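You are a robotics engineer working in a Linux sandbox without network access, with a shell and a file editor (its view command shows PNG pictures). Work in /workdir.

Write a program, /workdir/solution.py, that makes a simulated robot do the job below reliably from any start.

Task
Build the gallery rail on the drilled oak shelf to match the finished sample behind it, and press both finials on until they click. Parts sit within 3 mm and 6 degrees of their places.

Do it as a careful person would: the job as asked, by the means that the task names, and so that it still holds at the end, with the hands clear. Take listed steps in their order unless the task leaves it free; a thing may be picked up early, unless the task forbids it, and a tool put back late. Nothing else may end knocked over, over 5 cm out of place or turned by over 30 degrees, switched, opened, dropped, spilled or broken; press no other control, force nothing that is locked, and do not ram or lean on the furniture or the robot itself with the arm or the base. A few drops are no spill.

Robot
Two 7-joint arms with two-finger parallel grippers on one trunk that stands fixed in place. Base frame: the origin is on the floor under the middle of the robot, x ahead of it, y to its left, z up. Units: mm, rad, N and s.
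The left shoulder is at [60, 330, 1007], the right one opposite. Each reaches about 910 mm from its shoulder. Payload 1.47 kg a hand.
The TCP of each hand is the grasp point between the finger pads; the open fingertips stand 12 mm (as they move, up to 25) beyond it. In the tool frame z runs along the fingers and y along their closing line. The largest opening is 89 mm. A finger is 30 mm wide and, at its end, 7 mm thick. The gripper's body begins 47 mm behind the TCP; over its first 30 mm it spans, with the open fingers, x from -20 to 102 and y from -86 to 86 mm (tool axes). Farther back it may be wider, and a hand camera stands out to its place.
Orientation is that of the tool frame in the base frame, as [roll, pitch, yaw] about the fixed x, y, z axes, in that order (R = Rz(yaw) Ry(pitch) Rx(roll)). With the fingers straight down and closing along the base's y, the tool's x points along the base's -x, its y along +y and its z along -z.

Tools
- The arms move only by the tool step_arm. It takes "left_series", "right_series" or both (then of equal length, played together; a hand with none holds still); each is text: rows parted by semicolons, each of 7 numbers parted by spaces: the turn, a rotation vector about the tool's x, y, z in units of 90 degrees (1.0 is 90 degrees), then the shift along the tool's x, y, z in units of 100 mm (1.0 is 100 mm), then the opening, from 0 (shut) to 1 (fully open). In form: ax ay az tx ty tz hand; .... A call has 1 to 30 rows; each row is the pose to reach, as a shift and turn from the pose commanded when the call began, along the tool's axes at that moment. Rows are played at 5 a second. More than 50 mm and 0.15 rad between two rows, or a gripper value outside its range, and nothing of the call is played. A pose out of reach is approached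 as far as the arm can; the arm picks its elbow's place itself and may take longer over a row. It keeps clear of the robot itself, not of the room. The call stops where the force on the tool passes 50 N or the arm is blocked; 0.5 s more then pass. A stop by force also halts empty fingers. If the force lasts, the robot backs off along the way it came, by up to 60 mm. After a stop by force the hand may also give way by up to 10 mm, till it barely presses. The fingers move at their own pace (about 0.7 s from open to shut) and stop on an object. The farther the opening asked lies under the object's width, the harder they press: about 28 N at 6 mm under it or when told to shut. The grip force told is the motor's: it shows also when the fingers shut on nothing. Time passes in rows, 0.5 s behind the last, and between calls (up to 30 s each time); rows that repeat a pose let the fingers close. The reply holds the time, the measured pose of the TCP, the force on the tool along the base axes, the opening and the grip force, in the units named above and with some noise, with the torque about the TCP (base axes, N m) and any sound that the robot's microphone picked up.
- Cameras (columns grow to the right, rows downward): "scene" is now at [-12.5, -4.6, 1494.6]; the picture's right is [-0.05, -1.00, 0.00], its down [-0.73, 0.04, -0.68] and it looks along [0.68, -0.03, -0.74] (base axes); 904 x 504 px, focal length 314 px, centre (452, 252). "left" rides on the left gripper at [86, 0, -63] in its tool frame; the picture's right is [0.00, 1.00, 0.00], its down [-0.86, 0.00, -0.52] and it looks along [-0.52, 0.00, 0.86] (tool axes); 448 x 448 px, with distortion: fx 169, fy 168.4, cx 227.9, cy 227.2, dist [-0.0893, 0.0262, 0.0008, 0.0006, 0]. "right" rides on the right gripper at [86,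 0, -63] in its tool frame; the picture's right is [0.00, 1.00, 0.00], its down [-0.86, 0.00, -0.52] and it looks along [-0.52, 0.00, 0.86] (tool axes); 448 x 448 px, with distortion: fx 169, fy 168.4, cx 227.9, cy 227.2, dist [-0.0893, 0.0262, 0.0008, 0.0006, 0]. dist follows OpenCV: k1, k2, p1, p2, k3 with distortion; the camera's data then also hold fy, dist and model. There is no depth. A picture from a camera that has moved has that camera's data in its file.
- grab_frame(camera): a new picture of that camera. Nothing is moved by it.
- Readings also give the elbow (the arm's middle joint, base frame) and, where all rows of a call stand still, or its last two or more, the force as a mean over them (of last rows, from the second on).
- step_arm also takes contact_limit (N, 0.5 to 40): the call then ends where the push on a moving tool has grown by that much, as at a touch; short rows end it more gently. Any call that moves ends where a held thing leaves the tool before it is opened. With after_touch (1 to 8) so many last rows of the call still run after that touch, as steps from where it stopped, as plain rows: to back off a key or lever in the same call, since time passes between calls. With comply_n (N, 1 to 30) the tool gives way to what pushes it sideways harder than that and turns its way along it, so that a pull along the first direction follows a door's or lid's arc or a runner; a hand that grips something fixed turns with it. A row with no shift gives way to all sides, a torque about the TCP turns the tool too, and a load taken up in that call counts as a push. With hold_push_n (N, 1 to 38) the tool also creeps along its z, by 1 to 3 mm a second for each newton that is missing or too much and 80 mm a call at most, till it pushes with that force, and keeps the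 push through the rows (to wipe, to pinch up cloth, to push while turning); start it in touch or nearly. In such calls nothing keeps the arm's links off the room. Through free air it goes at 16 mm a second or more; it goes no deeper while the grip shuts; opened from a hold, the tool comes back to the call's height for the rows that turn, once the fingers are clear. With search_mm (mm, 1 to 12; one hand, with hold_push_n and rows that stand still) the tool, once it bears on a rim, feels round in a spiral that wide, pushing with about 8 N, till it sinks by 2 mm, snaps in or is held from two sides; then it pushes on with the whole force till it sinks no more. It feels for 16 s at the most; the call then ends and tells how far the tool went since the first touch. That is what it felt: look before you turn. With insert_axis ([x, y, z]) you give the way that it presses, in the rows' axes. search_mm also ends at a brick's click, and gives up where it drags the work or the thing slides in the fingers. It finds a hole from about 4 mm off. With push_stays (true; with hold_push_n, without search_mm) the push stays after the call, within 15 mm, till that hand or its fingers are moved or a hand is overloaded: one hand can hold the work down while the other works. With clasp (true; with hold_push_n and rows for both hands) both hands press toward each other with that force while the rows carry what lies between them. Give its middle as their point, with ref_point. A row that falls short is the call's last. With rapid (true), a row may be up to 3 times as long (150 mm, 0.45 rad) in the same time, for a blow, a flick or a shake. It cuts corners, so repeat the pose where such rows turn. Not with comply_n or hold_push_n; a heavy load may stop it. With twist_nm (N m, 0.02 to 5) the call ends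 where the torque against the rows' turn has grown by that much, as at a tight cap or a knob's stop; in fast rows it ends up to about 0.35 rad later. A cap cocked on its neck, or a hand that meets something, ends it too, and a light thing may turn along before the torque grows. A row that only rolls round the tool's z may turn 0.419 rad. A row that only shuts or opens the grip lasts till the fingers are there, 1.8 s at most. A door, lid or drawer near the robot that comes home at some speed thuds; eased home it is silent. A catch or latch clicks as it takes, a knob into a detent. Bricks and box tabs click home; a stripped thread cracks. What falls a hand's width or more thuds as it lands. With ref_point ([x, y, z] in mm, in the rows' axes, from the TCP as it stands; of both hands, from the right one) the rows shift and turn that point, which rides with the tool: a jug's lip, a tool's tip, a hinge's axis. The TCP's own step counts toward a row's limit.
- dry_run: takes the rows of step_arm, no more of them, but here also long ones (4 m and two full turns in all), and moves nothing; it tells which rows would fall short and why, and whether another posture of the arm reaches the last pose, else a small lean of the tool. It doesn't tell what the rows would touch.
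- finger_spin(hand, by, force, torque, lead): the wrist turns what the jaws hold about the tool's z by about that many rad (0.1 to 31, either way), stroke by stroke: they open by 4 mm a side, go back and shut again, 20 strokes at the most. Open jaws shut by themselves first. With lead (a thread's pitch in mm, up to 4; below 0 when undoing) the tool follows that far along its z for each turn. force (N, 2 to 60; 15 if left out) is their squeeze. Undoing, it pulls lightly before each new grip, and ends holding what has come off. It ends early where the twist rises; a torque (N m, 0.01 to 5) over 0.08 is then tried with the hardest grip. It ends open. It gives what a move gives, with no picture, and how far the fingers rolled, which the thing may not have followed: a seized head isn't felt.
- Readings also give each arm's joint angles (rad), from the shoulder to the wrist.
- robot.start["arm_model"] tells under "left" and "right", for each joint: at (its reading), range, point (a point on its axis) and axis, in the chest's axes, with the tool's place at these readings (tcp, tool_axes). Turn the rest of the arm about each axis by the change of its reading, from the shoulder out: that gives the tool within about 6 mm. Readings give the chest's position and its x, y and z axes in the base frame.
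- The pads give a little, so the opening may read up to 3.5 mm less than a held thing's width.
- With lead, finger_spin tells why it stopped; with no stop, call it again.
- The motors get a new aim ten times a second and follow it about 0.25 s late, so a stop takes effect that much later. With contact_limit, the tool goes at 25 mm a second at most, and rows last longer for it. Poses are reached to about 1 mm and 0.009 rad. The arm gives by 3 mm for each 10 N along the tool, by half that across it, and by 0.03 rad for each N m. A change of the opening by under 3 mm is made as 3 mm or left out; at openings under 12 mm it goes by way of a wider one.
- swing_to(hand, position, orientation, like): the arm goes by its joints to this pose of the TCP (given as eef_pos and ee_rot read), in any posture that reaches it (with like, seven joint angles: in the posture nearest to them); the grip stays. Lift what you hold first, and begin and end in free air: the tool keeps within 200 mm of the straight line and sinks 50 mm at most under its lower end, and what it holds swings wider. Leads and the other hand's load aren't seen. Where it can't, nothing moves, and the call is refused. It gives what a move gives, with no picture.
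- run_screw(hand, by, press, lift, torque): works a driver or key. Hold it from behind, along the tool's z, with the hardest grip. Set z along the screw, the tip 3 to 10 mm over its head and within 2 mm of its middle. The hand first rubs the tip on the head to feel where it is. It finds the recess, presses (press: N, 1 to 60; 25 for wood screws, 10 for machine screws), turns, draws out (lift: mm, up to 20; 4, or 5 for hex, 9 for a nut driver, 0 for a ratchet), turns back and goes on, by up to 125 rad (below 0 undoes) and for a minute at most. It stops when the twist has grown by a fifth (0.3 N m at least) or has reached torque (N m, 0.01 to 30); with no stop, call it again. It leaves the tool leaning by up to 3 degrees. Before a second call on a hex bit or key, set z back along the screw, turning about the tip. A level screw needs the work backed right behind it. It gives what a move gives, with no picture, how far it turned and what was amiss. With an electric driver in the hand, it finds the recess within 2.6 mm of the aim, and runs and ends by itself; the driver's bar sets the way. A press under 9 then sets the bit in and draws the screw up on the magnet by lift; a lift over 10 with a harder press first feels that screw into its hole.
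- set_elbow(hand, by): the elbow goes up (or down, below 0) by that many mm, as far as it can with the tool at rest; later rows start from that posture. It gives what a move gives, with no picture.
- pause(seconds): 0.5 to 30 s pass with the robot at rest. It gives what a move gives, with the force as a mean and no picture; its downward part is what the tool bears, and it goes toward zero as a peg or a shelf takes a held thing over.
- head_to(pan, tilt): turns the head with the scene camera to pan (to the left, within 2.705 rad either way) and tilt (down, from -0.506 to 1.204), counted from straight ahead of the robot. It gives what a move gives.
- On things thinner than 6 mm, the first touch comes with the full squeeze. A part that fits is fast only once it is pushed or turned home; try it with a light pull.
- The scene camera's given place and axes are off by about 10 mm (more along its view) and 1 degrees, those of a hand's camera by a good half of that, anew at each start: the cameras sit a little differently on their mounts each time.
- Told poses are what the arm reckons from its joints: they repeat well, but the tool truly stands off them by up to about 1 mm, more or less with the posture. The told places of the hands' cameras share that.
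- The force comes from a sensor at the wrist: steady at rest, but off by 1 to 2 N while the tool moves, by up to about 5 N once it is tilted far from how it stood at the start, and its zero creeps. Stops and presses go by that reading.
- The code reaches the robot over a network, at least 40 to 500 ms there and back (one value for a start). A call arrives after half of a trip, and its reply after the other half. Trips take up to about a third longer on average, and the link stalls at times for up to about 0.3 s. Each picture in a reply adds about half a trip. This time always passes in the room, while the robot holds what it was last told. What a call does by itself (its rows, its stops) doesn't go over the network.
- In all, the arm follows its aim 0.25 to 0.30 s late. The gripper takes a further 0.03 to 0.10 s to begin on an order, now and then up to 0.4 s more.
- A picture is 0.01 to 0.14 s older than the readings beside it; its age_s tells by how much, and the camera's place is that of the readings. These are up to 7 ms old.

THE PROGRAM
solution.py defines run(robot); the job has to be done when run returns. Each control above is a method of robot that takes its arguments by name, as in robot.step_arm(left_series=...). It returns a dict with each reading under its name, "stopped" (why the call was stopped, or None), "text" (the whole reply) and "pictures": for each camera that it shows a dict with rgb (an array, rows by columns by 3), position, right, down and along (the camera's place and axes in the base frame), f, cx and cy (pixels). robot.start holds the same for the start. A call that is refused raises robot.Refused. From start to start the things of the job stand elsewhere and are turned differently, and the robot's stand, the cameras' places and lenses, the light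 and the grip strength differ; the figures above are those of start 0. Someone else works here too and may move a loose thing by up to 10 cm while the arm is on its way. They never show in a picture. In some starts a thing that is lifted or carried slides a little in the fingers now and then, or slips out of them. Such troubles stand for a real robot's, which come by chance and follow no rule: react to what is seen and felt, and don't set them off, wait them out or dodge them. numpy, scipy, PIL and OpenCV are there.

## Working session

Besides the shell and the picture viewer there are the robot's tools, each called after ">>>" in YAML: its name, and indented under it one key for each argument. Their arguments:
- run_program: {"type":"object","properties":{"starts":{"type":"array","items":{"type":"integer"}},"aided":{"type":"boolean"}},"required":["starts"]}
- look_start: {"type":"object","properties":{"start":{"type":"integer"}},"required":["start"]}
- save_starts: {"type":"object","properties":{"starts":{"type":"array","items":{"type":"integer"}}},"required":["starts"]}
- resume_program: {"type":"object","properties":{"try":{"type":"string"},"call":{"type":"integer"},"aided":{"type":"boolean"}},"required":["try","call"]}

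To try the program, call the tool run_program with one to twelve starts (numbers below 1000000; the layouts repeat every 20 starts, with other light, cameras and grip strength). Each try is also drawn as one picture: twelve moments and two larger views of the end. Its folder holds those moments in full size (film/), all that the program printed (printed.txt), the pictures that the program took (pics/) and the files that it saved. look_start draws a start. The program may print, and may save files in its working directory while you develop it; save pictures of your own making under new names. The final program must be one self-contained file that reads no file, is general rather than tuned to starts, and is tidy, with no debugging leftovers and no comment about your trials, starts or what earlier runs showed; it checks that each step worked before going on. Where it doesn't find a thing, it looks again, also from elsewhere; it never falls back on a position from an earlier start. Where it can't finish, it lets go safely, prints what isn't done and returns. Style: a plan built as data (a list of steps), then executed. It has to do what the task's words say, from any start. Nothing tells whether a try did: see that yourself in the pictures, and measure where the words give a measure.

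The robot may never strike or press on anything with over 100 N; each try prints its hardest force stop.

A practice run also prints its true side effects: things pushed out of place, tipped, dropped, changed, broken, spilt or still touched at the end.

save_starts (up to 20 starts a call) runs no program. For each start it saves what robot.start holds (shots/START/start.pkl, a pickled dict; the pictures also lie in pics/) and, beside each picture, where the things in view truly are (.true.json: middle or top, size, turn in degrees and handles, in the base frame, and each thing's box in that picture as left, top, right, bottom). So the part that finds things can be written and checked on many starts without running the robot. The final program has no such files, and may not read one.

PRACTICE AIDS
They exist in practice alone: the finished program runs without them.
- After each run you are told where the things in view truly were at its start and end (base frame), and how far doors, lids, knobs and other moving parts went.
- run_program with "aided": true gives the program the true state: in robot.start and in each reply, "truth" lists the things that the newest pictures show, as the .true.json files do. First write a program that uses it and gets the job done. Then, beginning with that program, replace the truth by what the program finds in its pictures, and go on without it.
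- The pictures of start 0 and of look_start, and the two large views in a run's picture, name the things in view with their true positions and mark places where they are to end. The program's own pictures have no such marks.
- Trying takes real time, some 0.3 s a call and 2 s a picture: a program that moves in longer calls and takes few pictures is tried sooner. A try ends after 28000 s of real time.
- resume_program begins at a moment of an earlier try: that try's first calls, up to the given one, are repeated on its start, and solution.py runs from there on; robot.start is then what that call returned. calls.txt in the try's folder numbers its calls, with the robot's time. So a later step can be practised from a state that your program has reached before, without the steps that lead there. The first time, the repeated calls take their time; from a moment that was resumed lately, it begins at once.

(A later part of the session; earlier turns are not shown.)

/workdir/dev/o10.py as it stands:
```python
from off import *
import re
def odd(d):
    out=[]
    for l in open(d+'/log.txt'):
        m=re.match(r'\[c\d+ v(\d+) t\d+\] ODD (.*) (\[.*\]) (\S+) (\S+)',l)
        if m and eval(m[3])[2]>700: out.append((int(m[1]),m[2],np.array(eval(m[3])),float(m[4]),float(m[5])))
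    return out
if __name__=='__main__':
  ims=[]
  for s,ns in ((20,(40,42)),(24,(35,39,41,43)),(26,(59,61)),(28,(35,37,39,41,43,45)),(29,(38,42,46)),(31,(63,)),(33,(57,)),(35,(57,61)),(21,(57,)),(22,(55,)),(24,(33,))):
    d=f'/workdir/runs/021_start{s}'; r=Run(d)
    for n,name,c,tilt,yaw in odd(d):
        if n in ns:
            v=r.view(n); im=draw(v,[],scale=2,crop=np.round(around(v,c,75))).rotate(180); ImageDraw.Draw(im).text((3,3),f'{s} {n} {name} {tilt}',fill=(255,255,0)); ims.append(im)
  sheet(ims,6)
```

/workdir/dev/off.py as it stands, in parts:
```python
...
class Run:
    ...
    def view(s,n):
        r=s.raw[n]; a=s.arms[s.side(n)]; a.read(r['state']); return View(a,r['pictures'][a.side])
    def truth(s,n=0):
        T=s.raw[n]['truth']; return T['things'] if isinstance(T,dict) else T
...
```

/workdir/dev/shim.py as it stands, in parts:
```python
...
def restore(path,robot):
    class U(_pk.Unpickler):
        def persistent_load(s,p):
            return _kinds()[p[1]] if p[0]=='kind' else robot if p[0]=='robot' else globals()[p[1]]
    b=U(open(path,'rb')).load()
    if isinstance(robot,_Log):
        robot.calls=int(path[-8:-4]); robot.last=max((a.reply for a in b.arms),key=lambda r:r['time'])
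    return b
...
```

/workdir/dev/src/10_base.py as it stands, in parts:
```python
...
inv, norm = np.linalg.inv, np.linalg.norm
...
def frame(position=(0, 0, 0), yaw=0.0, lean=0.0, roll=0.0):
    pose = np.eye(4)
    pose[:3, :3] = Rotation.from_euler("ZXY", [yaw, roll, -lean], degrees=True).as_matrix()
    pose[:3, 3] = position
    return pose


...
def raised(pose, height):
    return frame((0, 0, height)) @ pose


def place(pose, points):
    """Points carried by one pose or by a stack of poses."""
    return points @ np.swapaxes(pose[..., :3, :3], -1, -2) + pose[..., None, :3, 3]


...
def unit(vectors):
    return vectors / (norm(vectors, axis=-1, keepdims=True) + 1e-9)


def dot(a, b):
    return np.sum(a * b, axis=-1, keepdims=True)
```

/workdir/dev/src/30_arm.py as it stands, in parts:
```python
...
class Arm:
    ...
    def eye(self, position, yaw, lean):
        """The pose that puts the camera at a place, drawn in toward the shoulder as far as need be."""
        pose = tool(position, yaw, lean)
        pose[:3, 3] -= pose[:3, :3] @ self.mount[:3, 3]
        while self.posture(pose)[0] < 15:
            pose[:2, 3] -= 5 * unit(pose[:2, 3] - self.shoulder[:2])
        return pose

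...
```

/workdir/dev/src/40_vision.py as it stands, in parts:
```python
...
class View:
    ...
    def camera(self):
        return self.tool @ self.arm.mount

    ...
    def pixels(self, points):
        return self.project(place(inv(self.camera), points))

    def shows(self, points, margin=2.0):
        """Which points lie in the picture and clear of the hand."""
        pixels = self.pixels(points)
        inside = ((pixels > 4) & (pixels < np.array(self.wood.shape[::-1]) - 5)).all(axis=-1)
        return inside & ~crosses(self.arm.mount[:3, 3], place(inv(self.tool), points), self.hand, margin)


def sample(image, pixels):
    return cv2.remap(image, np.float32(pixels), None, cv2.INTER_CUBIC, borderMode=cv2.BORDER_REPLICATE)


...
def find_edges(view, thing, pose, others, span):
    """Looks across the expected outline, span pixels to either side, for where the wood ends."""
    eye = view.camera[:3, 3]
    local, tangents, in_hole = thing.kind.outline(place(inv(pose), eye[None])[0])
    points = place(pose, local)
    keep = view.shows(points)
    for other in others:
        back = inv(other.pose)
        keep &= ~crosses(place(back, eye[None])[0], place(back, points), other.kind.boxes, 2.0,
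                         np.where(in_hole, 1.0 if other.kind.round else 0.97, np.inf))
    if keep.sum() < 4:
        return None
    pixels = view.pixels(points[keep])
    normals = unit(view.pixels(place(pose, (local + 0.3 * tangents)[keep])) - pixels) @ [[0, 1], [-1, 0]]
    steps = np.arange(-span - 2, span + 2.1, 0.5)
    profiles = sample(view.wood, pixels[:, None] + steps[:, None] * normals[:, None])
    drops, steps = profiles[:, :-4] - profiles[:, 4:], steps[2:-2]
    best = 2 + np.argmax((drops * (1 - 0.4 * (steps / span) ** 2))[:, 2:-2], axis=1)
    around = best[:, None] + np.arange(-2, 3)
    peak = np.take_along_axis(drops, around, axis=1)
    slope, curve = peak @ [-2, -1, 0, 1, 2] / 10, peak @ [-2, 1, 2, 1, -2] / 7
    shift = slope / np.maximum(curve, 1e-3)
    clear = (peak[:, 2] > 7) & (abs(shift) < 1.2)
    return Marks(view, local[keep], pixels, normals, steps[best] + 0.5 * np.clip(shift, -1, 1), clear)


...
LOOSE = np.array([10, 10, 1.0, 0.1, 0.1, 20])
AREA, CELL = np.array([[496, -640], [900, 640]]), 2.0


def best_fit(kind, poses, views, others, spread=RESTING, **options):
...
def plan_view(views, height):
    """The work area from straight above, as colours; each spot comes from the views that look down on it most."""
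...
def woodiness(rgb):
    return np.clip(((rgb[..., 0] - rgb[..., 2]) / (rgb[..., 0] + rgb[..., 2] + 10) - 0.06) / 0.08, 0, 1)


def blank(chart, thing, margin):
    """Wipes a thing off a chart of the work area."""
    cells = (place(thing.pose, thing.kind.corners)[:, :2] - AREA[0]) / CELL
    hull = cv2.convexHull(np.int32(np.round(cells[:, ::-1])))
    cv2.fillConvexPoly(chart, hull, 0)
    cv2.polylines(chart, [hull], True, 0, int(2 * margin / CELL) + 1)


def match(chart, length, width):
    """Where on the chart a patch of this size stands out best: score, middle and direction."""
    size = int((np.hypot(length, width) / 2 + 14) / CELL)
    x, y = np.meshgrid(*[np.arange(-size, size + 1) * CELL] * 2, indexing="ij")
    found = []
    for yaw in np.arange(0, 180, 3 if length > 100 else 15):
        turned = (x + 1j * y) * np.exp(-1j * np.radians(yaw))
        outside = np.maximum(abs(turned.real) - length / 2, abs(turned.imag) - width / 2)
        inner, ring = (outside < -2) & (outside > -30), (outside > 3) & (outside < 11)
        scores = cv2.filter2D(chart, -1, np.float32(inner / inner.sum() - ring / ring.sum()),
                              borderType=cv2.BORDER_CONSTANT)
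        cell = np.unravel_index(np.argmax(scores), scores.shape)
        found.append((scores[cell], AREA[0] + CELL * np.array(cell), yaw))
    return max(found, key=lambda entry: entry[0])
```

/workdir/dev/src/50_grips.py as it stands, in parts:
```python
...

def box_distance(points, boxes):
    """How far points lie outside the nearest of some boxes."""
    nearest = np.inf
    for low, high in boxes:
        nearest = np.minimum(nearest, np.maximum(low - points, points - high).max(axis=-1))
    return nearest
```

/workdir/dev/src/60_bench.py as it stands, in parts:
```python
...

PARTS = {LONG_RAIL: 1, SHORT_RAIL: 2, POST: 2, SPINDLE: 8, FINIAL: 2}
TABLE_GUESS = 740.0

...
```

View /workdir/dev/v.png

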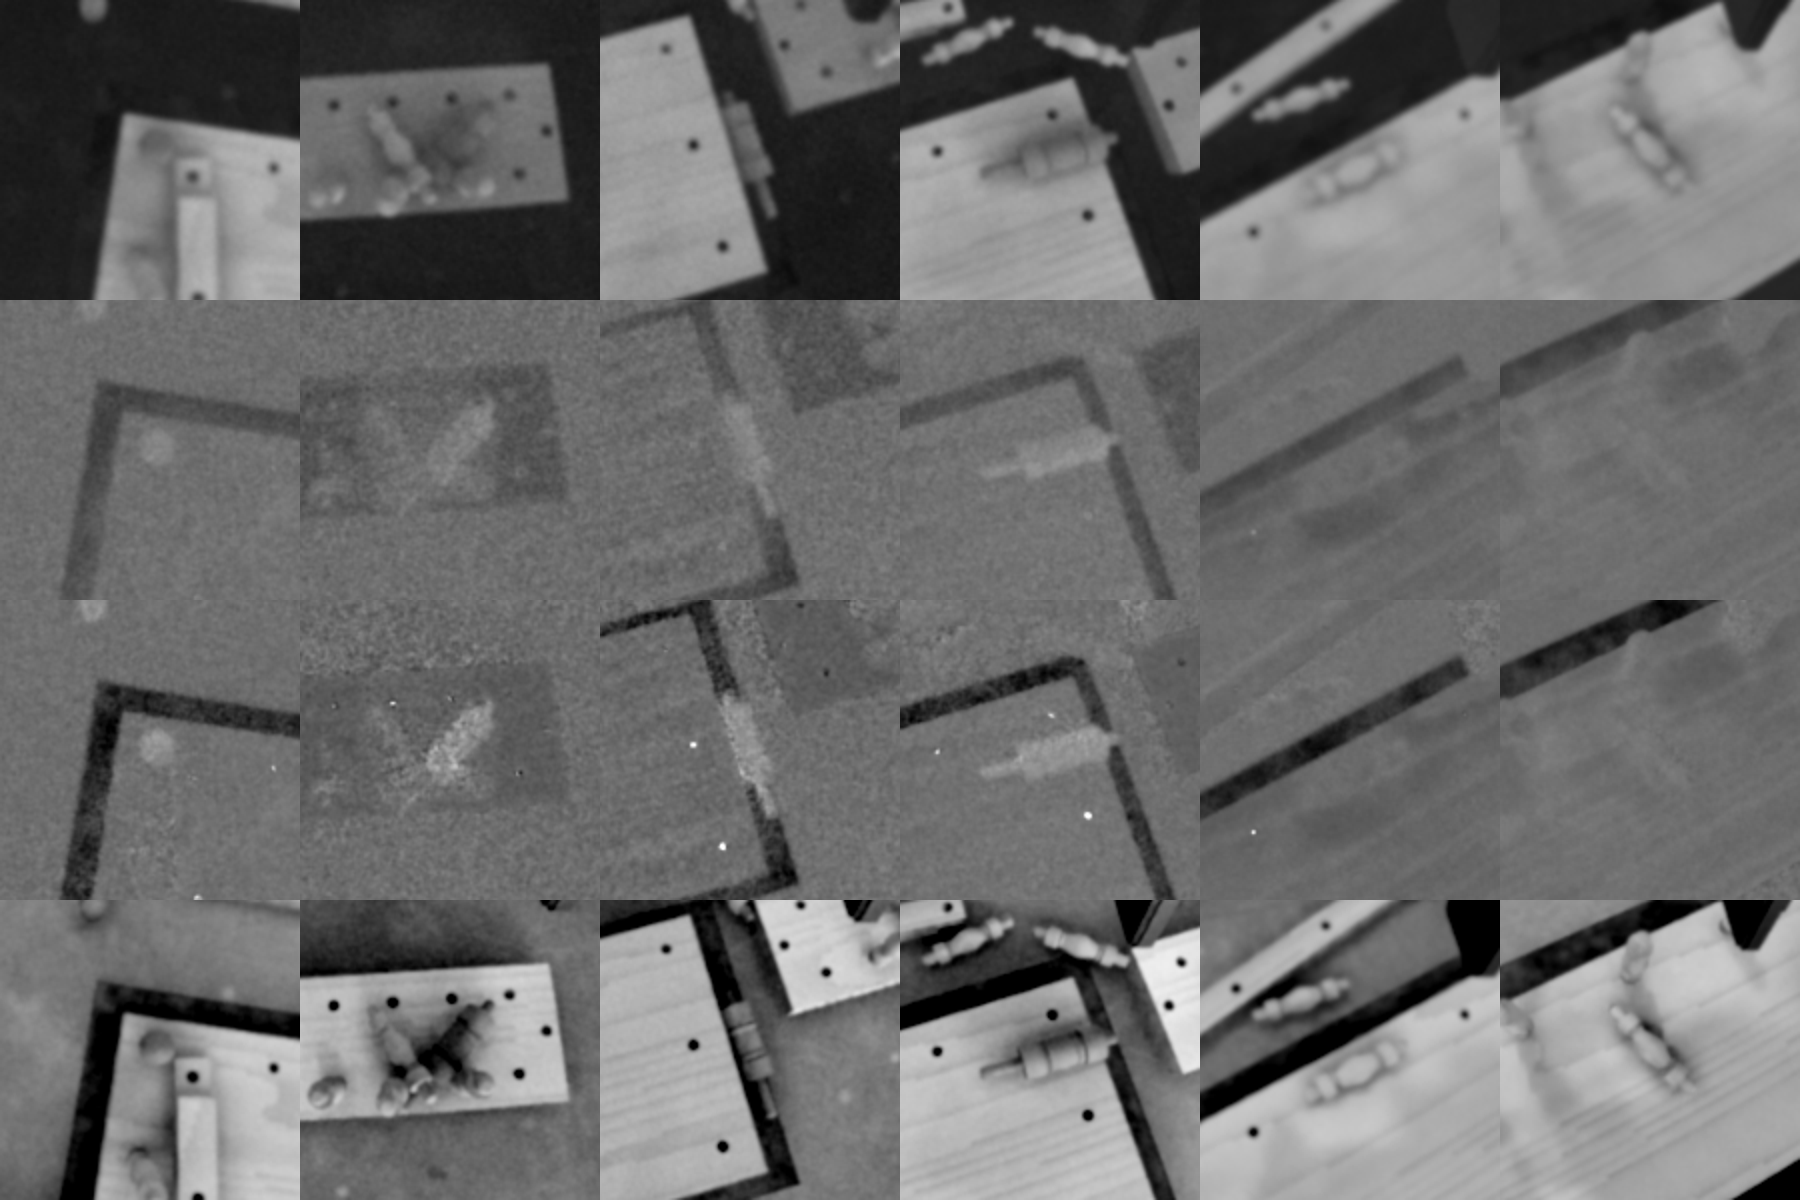

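```bash
cd /workdir; cp -r dev/src dev/src_v1
cat > dev/src/20_parts.py <<'E'
# ---------------------------------------------------------------- the parts

RING = np.stack([np.cos(np.arange(24) * np.pi / 12), np.sin(np.arange(24) * np.pi / 12)], axis=1)
UP = np.array([0.0, 0.0, 1.0])


def corners(box):
    return np.array(list(itertools.product(*np.transpose(box))), float)


def lattice(box, spacing):
    lines = [np.linspace(low, high, int((high - low) / spacing) + 2) for low, high in np.transpose(box)]
    return np.array(list(itertools.product(*lines)))


def along_loop(loop, spacing):
    """Evenly spaced points along a closed line, and its direction at each."""
    sides = np.roll(loop, -1, axis=0) - loop
    ends = np.cumsum(norm(sides, axis=1))
    stations = np.arange(spacing / 2, ends[-1], spacing)
    side = np.searchsorted(ends, stations)
    tangents = unit(sides[side])
    return loop[side] + sides[side] - (ends[side] - stations)[:, None] * tangents, tangents


def crosses(eye, points, boxes, margin=0.0, reach=np.inf):
    """Which lines of sight from the eye through the points meet a box; reach 1 ends them at the points."""
    grown = boxes + [[-margin], [margin]]
    times = (grown[:, :, None] - eye) / (points - eye + 1e-9)
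    enter, leave = times.min(axis=1).max(axis=-1), times.max(axis=1).min(axis=-1)
    return ((enter < leave) & (leave > 0) & (enter < reach)).any(axis=0)


def box_distance(points, boxes):
    """How far points lie outside the nearest of some boxes."""
    nearest = np.inf
    for low, high in boxes:
        nearest = np.minimum(nearest, np.maximum(low - points, points - high).max(axis=-1))
    return nearest


class Turned:
    """A part from the lathe, as convex pieces of (height, radius); height 0 is the face that it stands on.

    Its beds are the ways it can rest on a flat top, as poses over the origin with its length along x.
    """
    round = True

    def __init__(self, name, width, pieces, dark=False):
        self.name, self.width, self.dark = name, width, dark
        self.pieces = [np.array([(*(r * spoke), h) for h, r in piece for spoke in RING]) for piece in pieces]
        self.boxes = np.array([[piece.min(axis=0), piece.max(axis=0)] for piece in self.pieces])
        self.corners = np.vstack([piece[::6] for piece in self.pieces])
        self.foot, self.top = self.corners[:, 2].min(), self.corners[:, 2].max()
        self.radius = self.corners[:, 0].max()
        self.skin = np.vstack([piece[::3] for piece in self.pieces]
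                              + [lattice([(0, 0, self.foot), (0, 0, self.top)], 5)])
        lying = frame((0, 0, self.radius), 0, -90) @ frame((0, 0, -(self.foot + self.top) / 2))
        self.beds = [lying] if self.foot < 0 else [frame(), lying]

    def outline(self, eye, up):
        """Points of the outline seen from the eye, the outline's direction there, and which are hole rims."""
        ahead = unit([0, 0, self.top / 2] - eye)
        right = unit(np.cross(ahead, [0.3, 0.5, 0.1]))
        axes = np.stack([right, np.cross(right, ahead)], axis=1)

        def flat(points):
            return np.float32(100 * (points - eye) @ axes / dot(points - eye, ahead))

        loops = [piece[cv2.convexHull(flat(piece), returnPoints=False)[:, 0]] for piece in self.pieces]
        points, tangents = [], []
        for loop in loops:
            own, directions = along_loop(loop, 1.2)
            others = [flat(other) for other in loops if other is not loop]
            beside = flat(own + 0.5 * unit(np.cross(directions, eye - own)))
            free = [all(cv2.pointPolygonTest(other, tuple(spot.tolist()), False) < 0 for other in others)
                    for spot in beside]
            points.append(own[free])
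            tangents.append(directions[free])
        points = np.vstack(points)
        return points, np.vstack(tangents), np.zeros(len(points), bool)


class Plank:
    """A flat part, as boxes with holes through them; its beds are flat, on either side and upside down."""
    round = dark = False

    def __init__(self, name, boxes, holes, bore=3.3):
        self.name, self.boxes, self.holes = name, np.array(boxes, float), np.array(holes, float)
        self.corners = np.vstack([corners(box) for box in self.boxes])
        self.foot, self.top = self.corners[:, 2].min(), self.corners[:, 2].max()
        self.width = np.ptp(self.corners[:, 1])
        centred = frame((0, 0, -(self.foot + self.top) / 2))
        turned = [frame(roll=roll) @ centred for roll in (0, 90, -90, 180)]
        self.beds = [raised(pose, -place(pose, self.corners)[:, 2].min()) for pose in turned]
        self.faces = [self.upper_edges(bed, bore) for bed in self.beds]
        self.skin = np.vstack([points[~in_hole] for points, _, in_hole in self.faces[::3]])

    def upper_edges(self, bed, bore):
        boxes = np.sort(place(bed, self.boxes), axis=1)
        rims = [along_loop(corners(box)[[1, 5, 7, 3]], 4.0) for box in boxes]
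        count = sum(len(points) for points, _ in rims)
        for x, y, _ in place(bed, self.holes) if abs(bed[2, 2]) > 0.5 else ():
            top = max(high[2] for low, high in boxes if low[0] < x < high[0])
            rims.append(along_loop((x, y, top) + np.c_[bore * RING[::-1], np.zeros(24)], 1.0))
        points, tangents = (np.vstack(part) for part in zip(*rims))
        return place(inv(bed), points), tangents @ bed[:3, :3], np.arange(len(points)) >= count

    def outline(self, eye, up):
        """As for a turned part, but only the upper edges, which stay sharp in any light."""
        index = np.argmax([bed[2, :3] @ up for bed in self.beds])
        points, tangents, in_hole = self.faces[index]
        beside = points + 0.6 * np.cross(tangents, self.beds[index][2, :3])
        keep = ~np.where(in_hole, crosses(eye, points, self.boxes, -0.2, 1.0), crosses(eye, beside, self.boxes))
        return points[keep], tangents[keep], in_hole[keep]


PEG_BODY, RAIL_HEIGHT, SHELF_HEIGHT, RACK_HEIGHT = 46.0, 14.0, 21.0, 18.0
TENON = [(-10, 2.3), (-9, 3.1), (0, 3.1)]
SPINDLE_HALF = [TENON, [(0, 6.5), (7, 6.5)], [(7, 5.5), (10, 5.5), (11, 4.6)]]
SPINDLE = Turned("spindle", 13.0, SPINDLE_HALF + [[(PEG_BODY - h, r) for h, r in piece] for piece in SPINDLE_HALF]
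                 + [[(11, 4.6), (15, 5.8), (20, 7.25), (23, 7.5), (26, 7.25), (31, 5.8), (35, 4.6)]])
POST = Turned("post", 20.0, [TENON, [(0, 10), (23, 10), (PEG_BODY, 10)],
                             [(PEG_BODY, 3.1), (58, 3.1), (69, 3.1), (70, 2.3)]], dark=True)
FINIAL = Turned("finial", 19.0, [[(0, 9), (3.5, 9), (5.5, 7.5)],
                                 [(5, 7.2), (9, 8.9), (13, 9.3), (17, 8.5), (21, 5.9), (23.5, 2.3)]], dark=True)
SHORT_RAIL = Plank("short rail", [[(-72, -10, 0), (-51.6, 10, 7)], [(-51.6, -10, 0), (72, 10, 14)]],
                   [(x, 0, 0) for x in (-62, 0, 60)], 3.6)
LONG_RAIL = Plank("long rail", [[(-190, -10, 7), (-169.6, 10, 14)], [(-169.6, -10, 0), (169.6, 10, 14)],
                                [(169.6, -10, 7), (190, 10, 14)]],
                  [(x, 0, 0) for x in (-180, -108, -36, 36, 108, 180)], 3.6)
SHELF = Plank("shelf", [[(-80, -200, -19), (80, 200, 0)]],
              [(-62, y, 0) for y in (-180, -108, -36, 36, 108, 180)]
              + [(x, y, 0) for x in (0, 60) for y in (-180, 180)])
RACK_HOLES = [(x, y, 0) for x in (-24, 24) for y in (-72, -36, 0, 36, 72)]
RACK = Plank("rack", [[(-42, -100, -RACK_HEIGHT), (42, 100, 0)]], RACK_HOLES + [(0, -92, 0), (0, 92, 0)])
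PARTS = {LONG_RAIL: 1, SHORT_RAIL: 2, POST: 2, SPINDLE: 8, FINIAL: 2}
PEGS = (POST, SPINDLE)


class Thing:
    """A part and where it is: local is its pose on the thing or in the hand that carries it, if any.

    A rough thing was not measured well enough for anything but to be laid on the bare table.
    """

    def __init__(self, kind, local, carrier=None, rough=False):
        self.kind, self.local, self.carrier, self.rough = kind, local, carrier, rough

    @property
    def pose(self):
        return self.carrier.pose @ self.local if self.carrier else self.local

    def put(self, pose, carrier):
        self.local, self.carrier = inv(carrier.pose) @ pose if carrier else pose, carrier

    @property
    def corners(self):
        return place(self.pose, self.kind.corners)

    @property
    def middle(self):
        return place(self.pose, np.array([[0, 0, (self.kind.foot + self.kind.top) / 2]]))[0]

    @property
    def bed(self):
        return max(self.kind.beds, key=lambda bed: bed[2, :3] @ self.pose[2, :3])

    @property
    def upright(self):
        return self.pose[2, 2] > 0.8


def fingertip(gap):
    """How far the fingertips stand beyond the TCP."""
    return np.sqrt(55 ** 2 - (gap / 2 - 9) ** 2) - 29.9


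def hand_boxes(gap):
    """The fingers, then the rest of the hand, as boxes in the tool frame."""
    half, tip = gap / 2, fingertip(gap)
    finger = np.array([[(-15, half, tip - 12), (15, half + 7, tip)], [(-15, half, tip - 42), (15, half + 15, tip - 12)],
                       [(-15, half + 2, tip - 55), (15, half + 30, tip - 42)],
                       [(-15, half + 2, -50), (15, max(58, half + 42), tip - 55)]])
    other = np.sort(finger * [1, -1, 1], axis=1)
    body = [[(-28, -56, -100), (34, 56, -47)], [(-45, -58, -290), (45, 58, -100)],
            [(-61, -22, -130), (-28, 22, -84)], [(74, -17, -106), (117, 17, -68)]]
    return np.vstack([finger, other, body])


E
cat > dev/src/45_search.py <<'E'
# ---------------------------------------------------------------- searching for a part that may lie anywhere

def relief_of(things, table):
    """A chart of the heights of some things."""
    chart = np.full(CHART_SHAPE, table, np.float32)
    solids = [place(thing.pose, corners(box)) for thing in things for box in thing.kind.boxes]
    for solid in sorted(solids, key=lambda solid: solid[:, 2].max()):
        paint(chart, to_cells(solid), float(solid[:, 2].max()), 0)
    return chart


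def poses_of(spots):
    """The poses of spots given as x, y, z, yaw and slope."""
    poses = np.tile(np.eye(4), (len(spots), 1, 1))
    poses[:, :3, :3] = Rotation.from_euler("ZY", spots[:, 3:] * [1, -1], degrees=True).as_matrix()
    poses[:, :3, 3] = spots[:, :3]
    return poses


class Sight:
    """A view as a camera looking straight down would have it, with the tops of the known things that it shows."""
    SIZE, FOCUS = 480, 200.0

    def __init__(self, view, dark, things):
        self.eye = view.camera[:3, 3]
        slopes = (np.moveaxis(np.indices((self.SIZE, self.SIZE)), 0, -1) - self.SIZE / 2) / self.FOCUS
        points = self.eye + 300 * np.dstack([slopes, -np.ones(slopes.shape[:2])])
        red, green, blue = np.moveaxis(sample(view.rgb, view.pixels(points)), -1, 0)
        if dark:
            redness = (red - 2 * green + blue) / (red + green + blue + 40)
            self.tone = np.maximum(cv2.GaussianBlur(redness, (0, 0), 1.3), -0.01) / 0.025
        else:
            self.tone = np.log(np.maximum(red - blue, 0) + 15) / 0.13
        self.tops = np.zeros_like(self.tone)
        for thing in sorted(things, key=lambda thing: thing.corners[:, 2].max()):
            paint(self.tops, self.spread(thing.corners), thing.corners[:, 2].max(), 2)
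        shown = view.shows(points[::4, ::4].reshape(-1, 3), 4.0).reshape(self.SIZE // 4, -1)
        self.tops[~ndimage.binary_erosion(shown).repeat(4, axis=0).repeat(4, axis=1)] = np.inf

    def spread(self, points):
        return (points[..., :2] - self.eye[:2]) * (self.FOCUS / (self.eye[2] - points[..., 2:])) + self.SIZE / 2

    def read(self, points):
        """The tone at points, and whether no known thing is in their way."""
        cell = tuple(np.moveaxis(np.clip(self.spread(points) + 0.5, 0, self.SIZE - 1).astype(int), -1, 0))
        return self.tone[cell], self.tops[cell] < points[..., 2] - 2


class Search:
    """Tries out where a part of some kind may lie, on the table or on the known things."""

    def __init__(self, kind, views, things, table):
        self.kind, self.sights = kind, [Sight(view, kind.dark, things) for view in views]
        low = [thing for thing in things if thing.corners[:, 2].max() < table + 45]
        self.reliefs = [relief_of(low, table)] + [relief_of(things, table)] * (not kind.round)
        self.length = np.ptp(place(kind.beds[-1], kind.corners)[:, 0])

    def keel(self, bed):
        """Points along the part's underside."""
        solid = place(bed, self.kind.skin)
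        stations = np.arange(solid[:, 0].min() + 2, solid[:, 0].max(), 5)
        return np.array([(x, 0, solid[abs(solid[:, 0] - x) < 5.1, 2].min()) for x in stations])

    def rest(self, spots, keel, relief):
        """The spots with the height and slope at which the part comes to rest there."""
        need = look_up(relief, place(poses_of(spots * [1, 1, 0, 1, 0]), keel)) - keel[:, 2]
        slopes = np.array([0, -2, 2, -4, 4, -7, 7, -10, 10, -14, 14, -19, 19, -25, 25, -32, 32])
        heights = np.stack([(need - np.tan(np.radians(slope)) * keel[:, 0]).max(axis=1) for slope in slopes], axis=1)
        best = np.argmin(heights + 0.05 * abs(slopes), axis=1)
        return np.c_[spots[:, :2], heights[np.arange(len(spots)), best], spots[:, 3], slopes[best]]

    def evidence(self, poses, bed, count=200):
        """How well the views show the part's outline at each of a stack of places for its bed; 1 is best."""
        points, tangents, in_hole = self.kind.outline(place(inv(bed), 2000 * UP[None])[0], bed[2, :3])
        every = len(points) // count + 1
        points, in_hole = place(bed, points[::every]), in_hole[::every]
        outward = unit(np.cross(tangents[::every] @ bed[:3, :3].T, UP))
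        pairs = np.float32(np.vstack([points - 2 * outward, points + 2.5 * outward]))
        weights = np.array([norm(poses[:, :3, 3] - sight.eye, axis=1) ** -4.0 for sight in self.sights])
        weights /= weights.max(axis=0)
        total, seen = np.full((2, len(poses), len(points)), 0.05) * [[[UNSEEN]], [[1]]]
        for sight, weight in zip(self.sights, weights):
            near = weight > 0.15
            tone, clear = sight.read(place(np.float32(poses[near]), pairs))
            clear = clear.reshape(-1, 2, len(points)).all(axis=1) * weight[near, None]
            total[near] += clear * np.clip(tone[:, :len(points)] - tone[:, len(points):], -0.5, 1)
            seen[near] += clear
        each = total / seen
        flanks = [each[:, ~in_hole & (side * outward[:, 1] > 0.5)].mean(axis=1) for side in (-1, 1)]
        return (np.minimum(*flanks) + each.mean(axis=1)) / 2

    def sweep(self, cells, bed):
        """The best spots among all directions at some cells, and their scores."""
        keel, found = self.keel(bed), []
        turn = 360 if self.kind is POST else 180
        for yaw in np.arange(0, turn, min(600 / self.length, 30)):
            along = cells @ [np.cos(np.radians(yaw)), np.sin(np.radians(yaw))]
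            some = cells if self.kind.round else cells[along % (self.length / 8) < 4.5]
            spots = np.c_[some, np.zeros((len(some), 3)) + (0, yaw, 0)]
            for relief in self.reliefs:
                spots = self.rest(spots, keel, relief)
                found.append(np.c_[spots, self.evidence(poses_of(spots), bed, 36)])
        found = np.vstack(found)
        return found[np.argsort(-found[:, 5])[:3000], :5]

    def hone(self, spot, bed, shift=4.0):
        """The best spot near a given one, and its score."""
        keel, chance = self.keel(bed), np.random.default_rng(0)
        spread = np.array([1, 1, 1, 150 / self.length, 150 / self.length])
        slide = np.array([np.cos(np.radians(spot[3])), np.sin(np.radians(spot[3])), 0, 0, 0]) * self.length / 60
        spots = spot[None]
        for size in shift * 0.7 ** np.arange(7):
            steps = chance.normal(size=(400, 5)) * spread + chance.normal(size=(400, 1)) * slide
            spots = np.vstack([spots, spots[np.arange(400) % len(spots)] + size * steps])
            resting = self.rest(spots, keel, self.reliefs[0])
            spots[::2] = resting[::2]
            under = place(poses_of(spots), keel)
            spots[:, 2] += np.maximum(0, (look_up(self.reliefs[0], under) - under[..., 2]).max(axis=1))
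            scores = self.evidence(poses_of(spots), bed, 100) - 0.05 * np.tanh((spots[:, 2] - resting[:, 2]) / 4)
            spots = spots[np.argsort(-scores)[:15]].repeat(2, axis=0)
        return scores.max(), spots[0]

    def leads(self, cells, count):
        """The likeliest spots, best first."""
        spots, found = self.sweep(cells, self.kind.beds[0]), []
        while len(spots) and len(found) < 3 * count:
            found.append(max((self.hone(spots[0], bed) for bed in self.kind.beds[:2]), key=lambda lead: lead[0]))
            spots = spots[norm(spots[:, :2] - spots[0, :2], axis=1) > self.length / 4]
        return sorted(found, key=lambda lead: -lead[0])[:count]


UNSEEN = 0.3
E
python - <<'E'
p='/workdir/dev/src/40_vision.py'; s=open(p).read()
s=s.replace("thing.kind.outline(place(inv(pose), eye[None])[0])","thing.kind.outline(place(inv(pose), eye[None])[0], pose[2, :3])")
s=s.replace("AREA, CELL = np.array([[496, -640], [900, 640]]), 2.0\n","AREA, CELL = np.array([[496, -640], [900, 640]]), 2.0\nCHART_SHAPE = tuple(np.int32((AREA[1] - AREA[0]) / CELL))\n")
a=s.index("def blank("); b=s.index("def match(")
s=s[:a]+'''def to_cells(points):
    return (points[..., :2] - AREA[0]) / CELL


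def look_up(chart, points):
    cells = np.clip(to_cells(points) + 0.5, 0, np.subtract(CHART_SHAPE, 1)).astype(int)
    return chart[cells[..., 0], cells[..., 1]]


def paint(chart, cells, value, margin):
    """Fills the hull of some cells, and a margin of cells round it."""
    hull = cv2.convexHull(np.int32(np.round(np.clip(cells[:, ::-1], -5000, 5000))))
    cv2.fillConvexPoly(chart, hull, value)
    cv2.polylines(chart, [hull], True, value, int(2 * margin) + 1)


def blank(chart, thing, margin):
    """Wipes a thing off a chart of the work area."""
    paint(chart, to_cells(thing.corners), 0, margin / CELL)


'''+s[b:]
open(p,'w').write(s)
p='/workdir/dev/src/50_grips.py'; s=open(p).read()
s=s[:s.index("def box_distance")]
open(p,'w').write(s)
p='/workdir/dev/src/60_bench.py'; s=open(p).read()
s=s.replace("PARTS = {LONG_RAIL: 1, SHORT_RAIL: 2, POST: 2, SPINDLE: 8, FINIAL: 2}\n","")
open(p,'w').write(s)
E
cd dev; cat > o12.py <<'E'
from o10 import *
KIND={'turned spindle':SPINDLE,'dark corner post':POST,'dark finial':FINIAL,'short top rail':SHORT_RAIL,'long top rail':LONG_RAIL}
def load(s):
    d=f'/workdir/runs/021_start{s}'; r=Run(d); b=restore(sorted(glob.glob(d+'/ck*'))[-1],None)
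    for a in b.arms: r.arms[a.side]=a
    n0=int(re.search(r'v(\d+) t\d+\] SEARCH',open(d+'/log.txt').read())[1])
    b.things.pop()
    O=odd(d); T={}
    for n in range(n0,n0+8):
        for t in r.truth(n): T[tuple(t['centre'])]=t
    b.things=[t for t in b.things if t.carrier or t.kind not in PARTS or min(norm(t.middle-c) for c in T)<6]
    return r,b,n0,O
if __name__=='__main__':
  for s in map(int,sys.argv[1:]):
    r,b,n0,O=load(s); views=[r.view(n) for n in range(n0,n0+8)]
    wood=np.max([woodiness(plan_view(views,b.table+h)) for h in (10,30)],axis=0)>0.5
    cells=AREA[0]+2*CELL*np.argwhere((wood&~b.clutter)[::2,::2])
    for name in sorted({o[1] for o in O}):
        kind=KIND[name]; t0=time.time(); S=Search(kind,views,b.things,b.table); mine=[o for o in O if o[1]==name]
        L=S.leads(cells,len(mine)+2); print(s,name,len(cells),'%.1fs'%(time.time()-t0),[(o[2].tolist(),o[3]) for o in mine])
        for sc,sp in L:
            d=min(norm(sp[:2]-o[2][:2]) for o in mine); print('    %.2f'%sc,sp.round(1),'OK %.1f'%d if d<10 else '--- %.0f'%d)
E
python o12.py 20 24 28 29 35
```

```text
20 dark corner post 7308 6.0s [([676.0, 407.0, 788.0], 0.0)]
    0.34 [706.2 408.5 757.6   5.7   0. ] --- 30
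    0.32 [679.4 400.4 757.6  80.7   0. ] OK 7.5
    0.32 [680.3 424.9 756.   87.9 -32. ] --- 18
20 dark finial 7308 2.3s [([681.0, -191.0, 773.0], 0.0)]
    0.84 [681.1 409.3 757.6  56.6   0. ] --- 600
    0.83 [681.  409.4 757.6  57.4   0. ] --- 600
    0.83 [680.9 409.3 757.6  57.5   0. ] --- 600
20 short top rail 7308 4.2s [([756.0, -159.0, 768.0], 0.0)]
    0.96 [ 756.6 -157.7  760.8    9.     0. ] OK 1.4
    0.96 [ 755.7 -157.9  760.8    8.5    0. ] OK 1.1
    0.74 [ 712.8 -394.   753.1  162.8    0. ] --- 239
20 turned spindle 7308 3.7s [([676.0, 335.0, 781.0], 0.0), ([580.0, 183.0, 748.0], 90.0)]
    0.68 [581.7 185.4 739.1  93.2   0. ] OK 2.9
    0.61 [566.4  -1.2 753.3  99.8   0.3] --- 185
    0.61 [566.4  -1.  753.3 100.    0. ] --- 184
    0.60 [ 742.2 -402.1  754.8  172.5   -6.3] --- 607
24 dark corner post 7433 6.1s [([709.0, 314.0, 768.0], 90.0), ([758.0, 151.0, 752.0], 90.0)]
    0.59 [707.1 315.9 756.9 313.3   0. ] OK 2.7
    0.58 [707.5 315.6 756.9 314.    0. ] OK 2.3
    0.57 [756.7 148.9 750.5  10.7 -18.9] OK 2.5
    0.53 [698.2 325.9 756.9 133.4   0. ] --- 16
24 dark finial 7433 2.4s [([580.0, -432.0, 749.0], 88.0)]
    0.81 [693.6 332.2 756.9 129.9   0. ] --- 773
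    0.81 [693.4 332.3 756.9 130.1   0. ] --- 773
    0.61 [ 581.5 -430.   739.     6.1   -1. ] OK 2.4
24 short top rail 7433 4.4s [([723.0, -290.0, 760.0], 165.0)]
    0.76 [ 721.7 -285.7  751.7  143.1   10.1] OK 4.5
    0.70 [600.6 -96.  753.   72.7   0. ] --- 229
    0.68 [620.7 -26.4 753.   71.3   0. ] --- 283
24 turned spindle 7433 3.9s [([641.0, 170.0, 748.0], 90.0), ([705.0, 286.0, 773.0], 69.0), ([600.0, 95.0, 748.0], 90.0)]
    0.97 [600.1  96.7 738.9  92.7   0. ] OK 1.7
    0.97 [599.9  96.6 738.9  93.4   0. ] OK 1.6
    0.97 [600.   97.  738.9  93.    0. ] OK 2.0
    0.87 [639.  169.6 738.9  16.3   0.5] OK 2.0
    0.87 [639.2 169.2 738.9  17.5   0. ] OK 2.0
28 dark corner post 7835 6.4s [([710.0, 360.0, 768.0], 90.0), ([705.0, 158.0, 771.0], 90.0)]
    0.80 [705.6 157.8 761.7 267.2  -0.1] OK 0.6
    0.79 [705.7 157.8 761.6 267.6   0. ] OK 0.7
    0.69 [706.3 171.  761.6  86.6   0. ] --- 13
    0.68 [706.3 170.9 761.6  86.7   0. ] --- 13
28 dark finial 7835 2.5s [([676.0, -220.0, 756.0], 51.0)]
    0.74 [707.9 385.5 758.6 100.9   0. ] --- 606
    0.74 [708.  385.5 758.6 101.4   0. ] --- 606
    0.73 [707.8 385.5 758.6 -78.1   0. ] --- 606
28 short top rail 7835 4.4s [([756.0, -242.0, 748.0], 176.0)]
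    0.95 [ 756.2 -243.   742.2  172.8   -1.4] OK 1.0
    0.95 [ 756.3 -242.9  742.3  173.1   -1.7] OK 1.0
    0.77 [ 769.8 -242.1  740.2  171.8    0. ] --- 14
28 turned spindle 7835 3.8s [([617.0, 136.0, 748.0], 90.0), ([699.0, 338.0, 777.0], 53.0), ([644.0, 207.0, 749.0], 97.0)]
    0.98 [617.5 137.9 740.2  99.1   0. ] OK 1.9
    0.97 [617.4 137.9 740.2  99.    0. ] OK 1.9
    0.97 [617.4 137.6 740.2  98.7   0. ] OK 1.6
    0.90 [642.8 206.7 740.3  48.8   1.3] OK 1.2
    0.90 [642.  206.4 740.3  48.7   2.4] OK 2.1
29 dark corner post 7676 6.1s [([554.0, 147.0, 750.0], 90.0)]
    0.49 [553.2 147.8 741.5 179.4   0. ] OK 1.1
    0.49 [554.2 148.1 741.5 179.9   0. ] OK 1.1
    0.43 [556.2 148.2 741.5  -2.4   0. ] OK 2.5
29 dark finial 7676 2.7s [([683.0, -190.0, 835.0], 0.0)]
    0.45 [541.1 149.4 742.   -0.4  -3.7] --- 368
    0.45 [541.2 149.8 741.5   3.3  -0.5] --- 368
    0.42 [578.  145.8 749.    3.6 -32.2] --- 352
29 short top rail 7676 4.4s [([667.0, -284.0, 752.0], 72.0)]
    0.97 [ 669.8 -287.3  741.5   49.1    0. ] OK 4.3
    0.73 [ 762.9 -285.5  755.6    3.7    0. ] --- 96
    0.69 [618.6 -94.4 755.7  98.1   0. ] --- 196
29 turned spindle 7676 4.0s [([680.0, 21.0, 768.0], 90.0), ([624.0, 16.0, 748.0], 90.0), ([698.0, 213.0, 764.0], 90.0)]
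    0.96 [624.6  18.2 741.5  83.6   0. ] OK 2.3
    0.96 [624.4  18.5 741.5  84.1   0. ] OK 2.6
    0.88 [699.6 212.8 760.4  91.3  -4. ] OK 1.7
    0.88 [699.6 213.1 760.4  91.2  -4. ] OK 1.6
    0.84 [ 640.1 -317.7  753.7   49.5    4.5] --- 334
35 dark finial 7471 3.2s [([640.0, -135.0, 749.0], 88.0), ([673.0, -309.0, 749.0], 88.0)]
    0.75 [ 639.3 -134.5  740.1  176.9    4.3] OK 0.9
    0.74 [ 639.  -134.4  740.2  178.2    4.7] OK 1.1
    0.74 [ 638.2 -134.   740.6  175.7    7.3] OK 2.1
    0.72 [ 672.7 -308.9  739.7   70.9    0. ] OK 0.3
35 long top rail 7471 5.5s [([547.0, 91.0, 750.0], 90.0)]
    0.95 [545.8  92.8 739.7  79.2   0. ] OK 2.2
    0.95 [545.7  92.2 739.7  79.2   0. ] OK 1.8
    0.94 [545.3  91.8 739.7  79.1   0. ] OK 1.8
35 short top rail 7471 4.4s [([718.0, -171.0, 750.0], 90.0)]
    0.97 [526.  -23.3 739.7  81.2   0. ] --- 242
    0.96 [571.2 206.5 739.7  81.9   0. ] --- 405
    0.96 [570.9 206.3 739.7  82.    0. ] --- 405
35 turned spindle 7471 3.3s [([739.0, 49.0, 769.0], 90.0)]
    0.81 [ 688.7 -164.   749.8  166.4    0.1] --- 219
    0.80 [516.4 -67.3 750.7  74.6   3. ] --- 251
    0.80 [ 683.5 -162.7  748.8  166.2    0.5] --- 219
```

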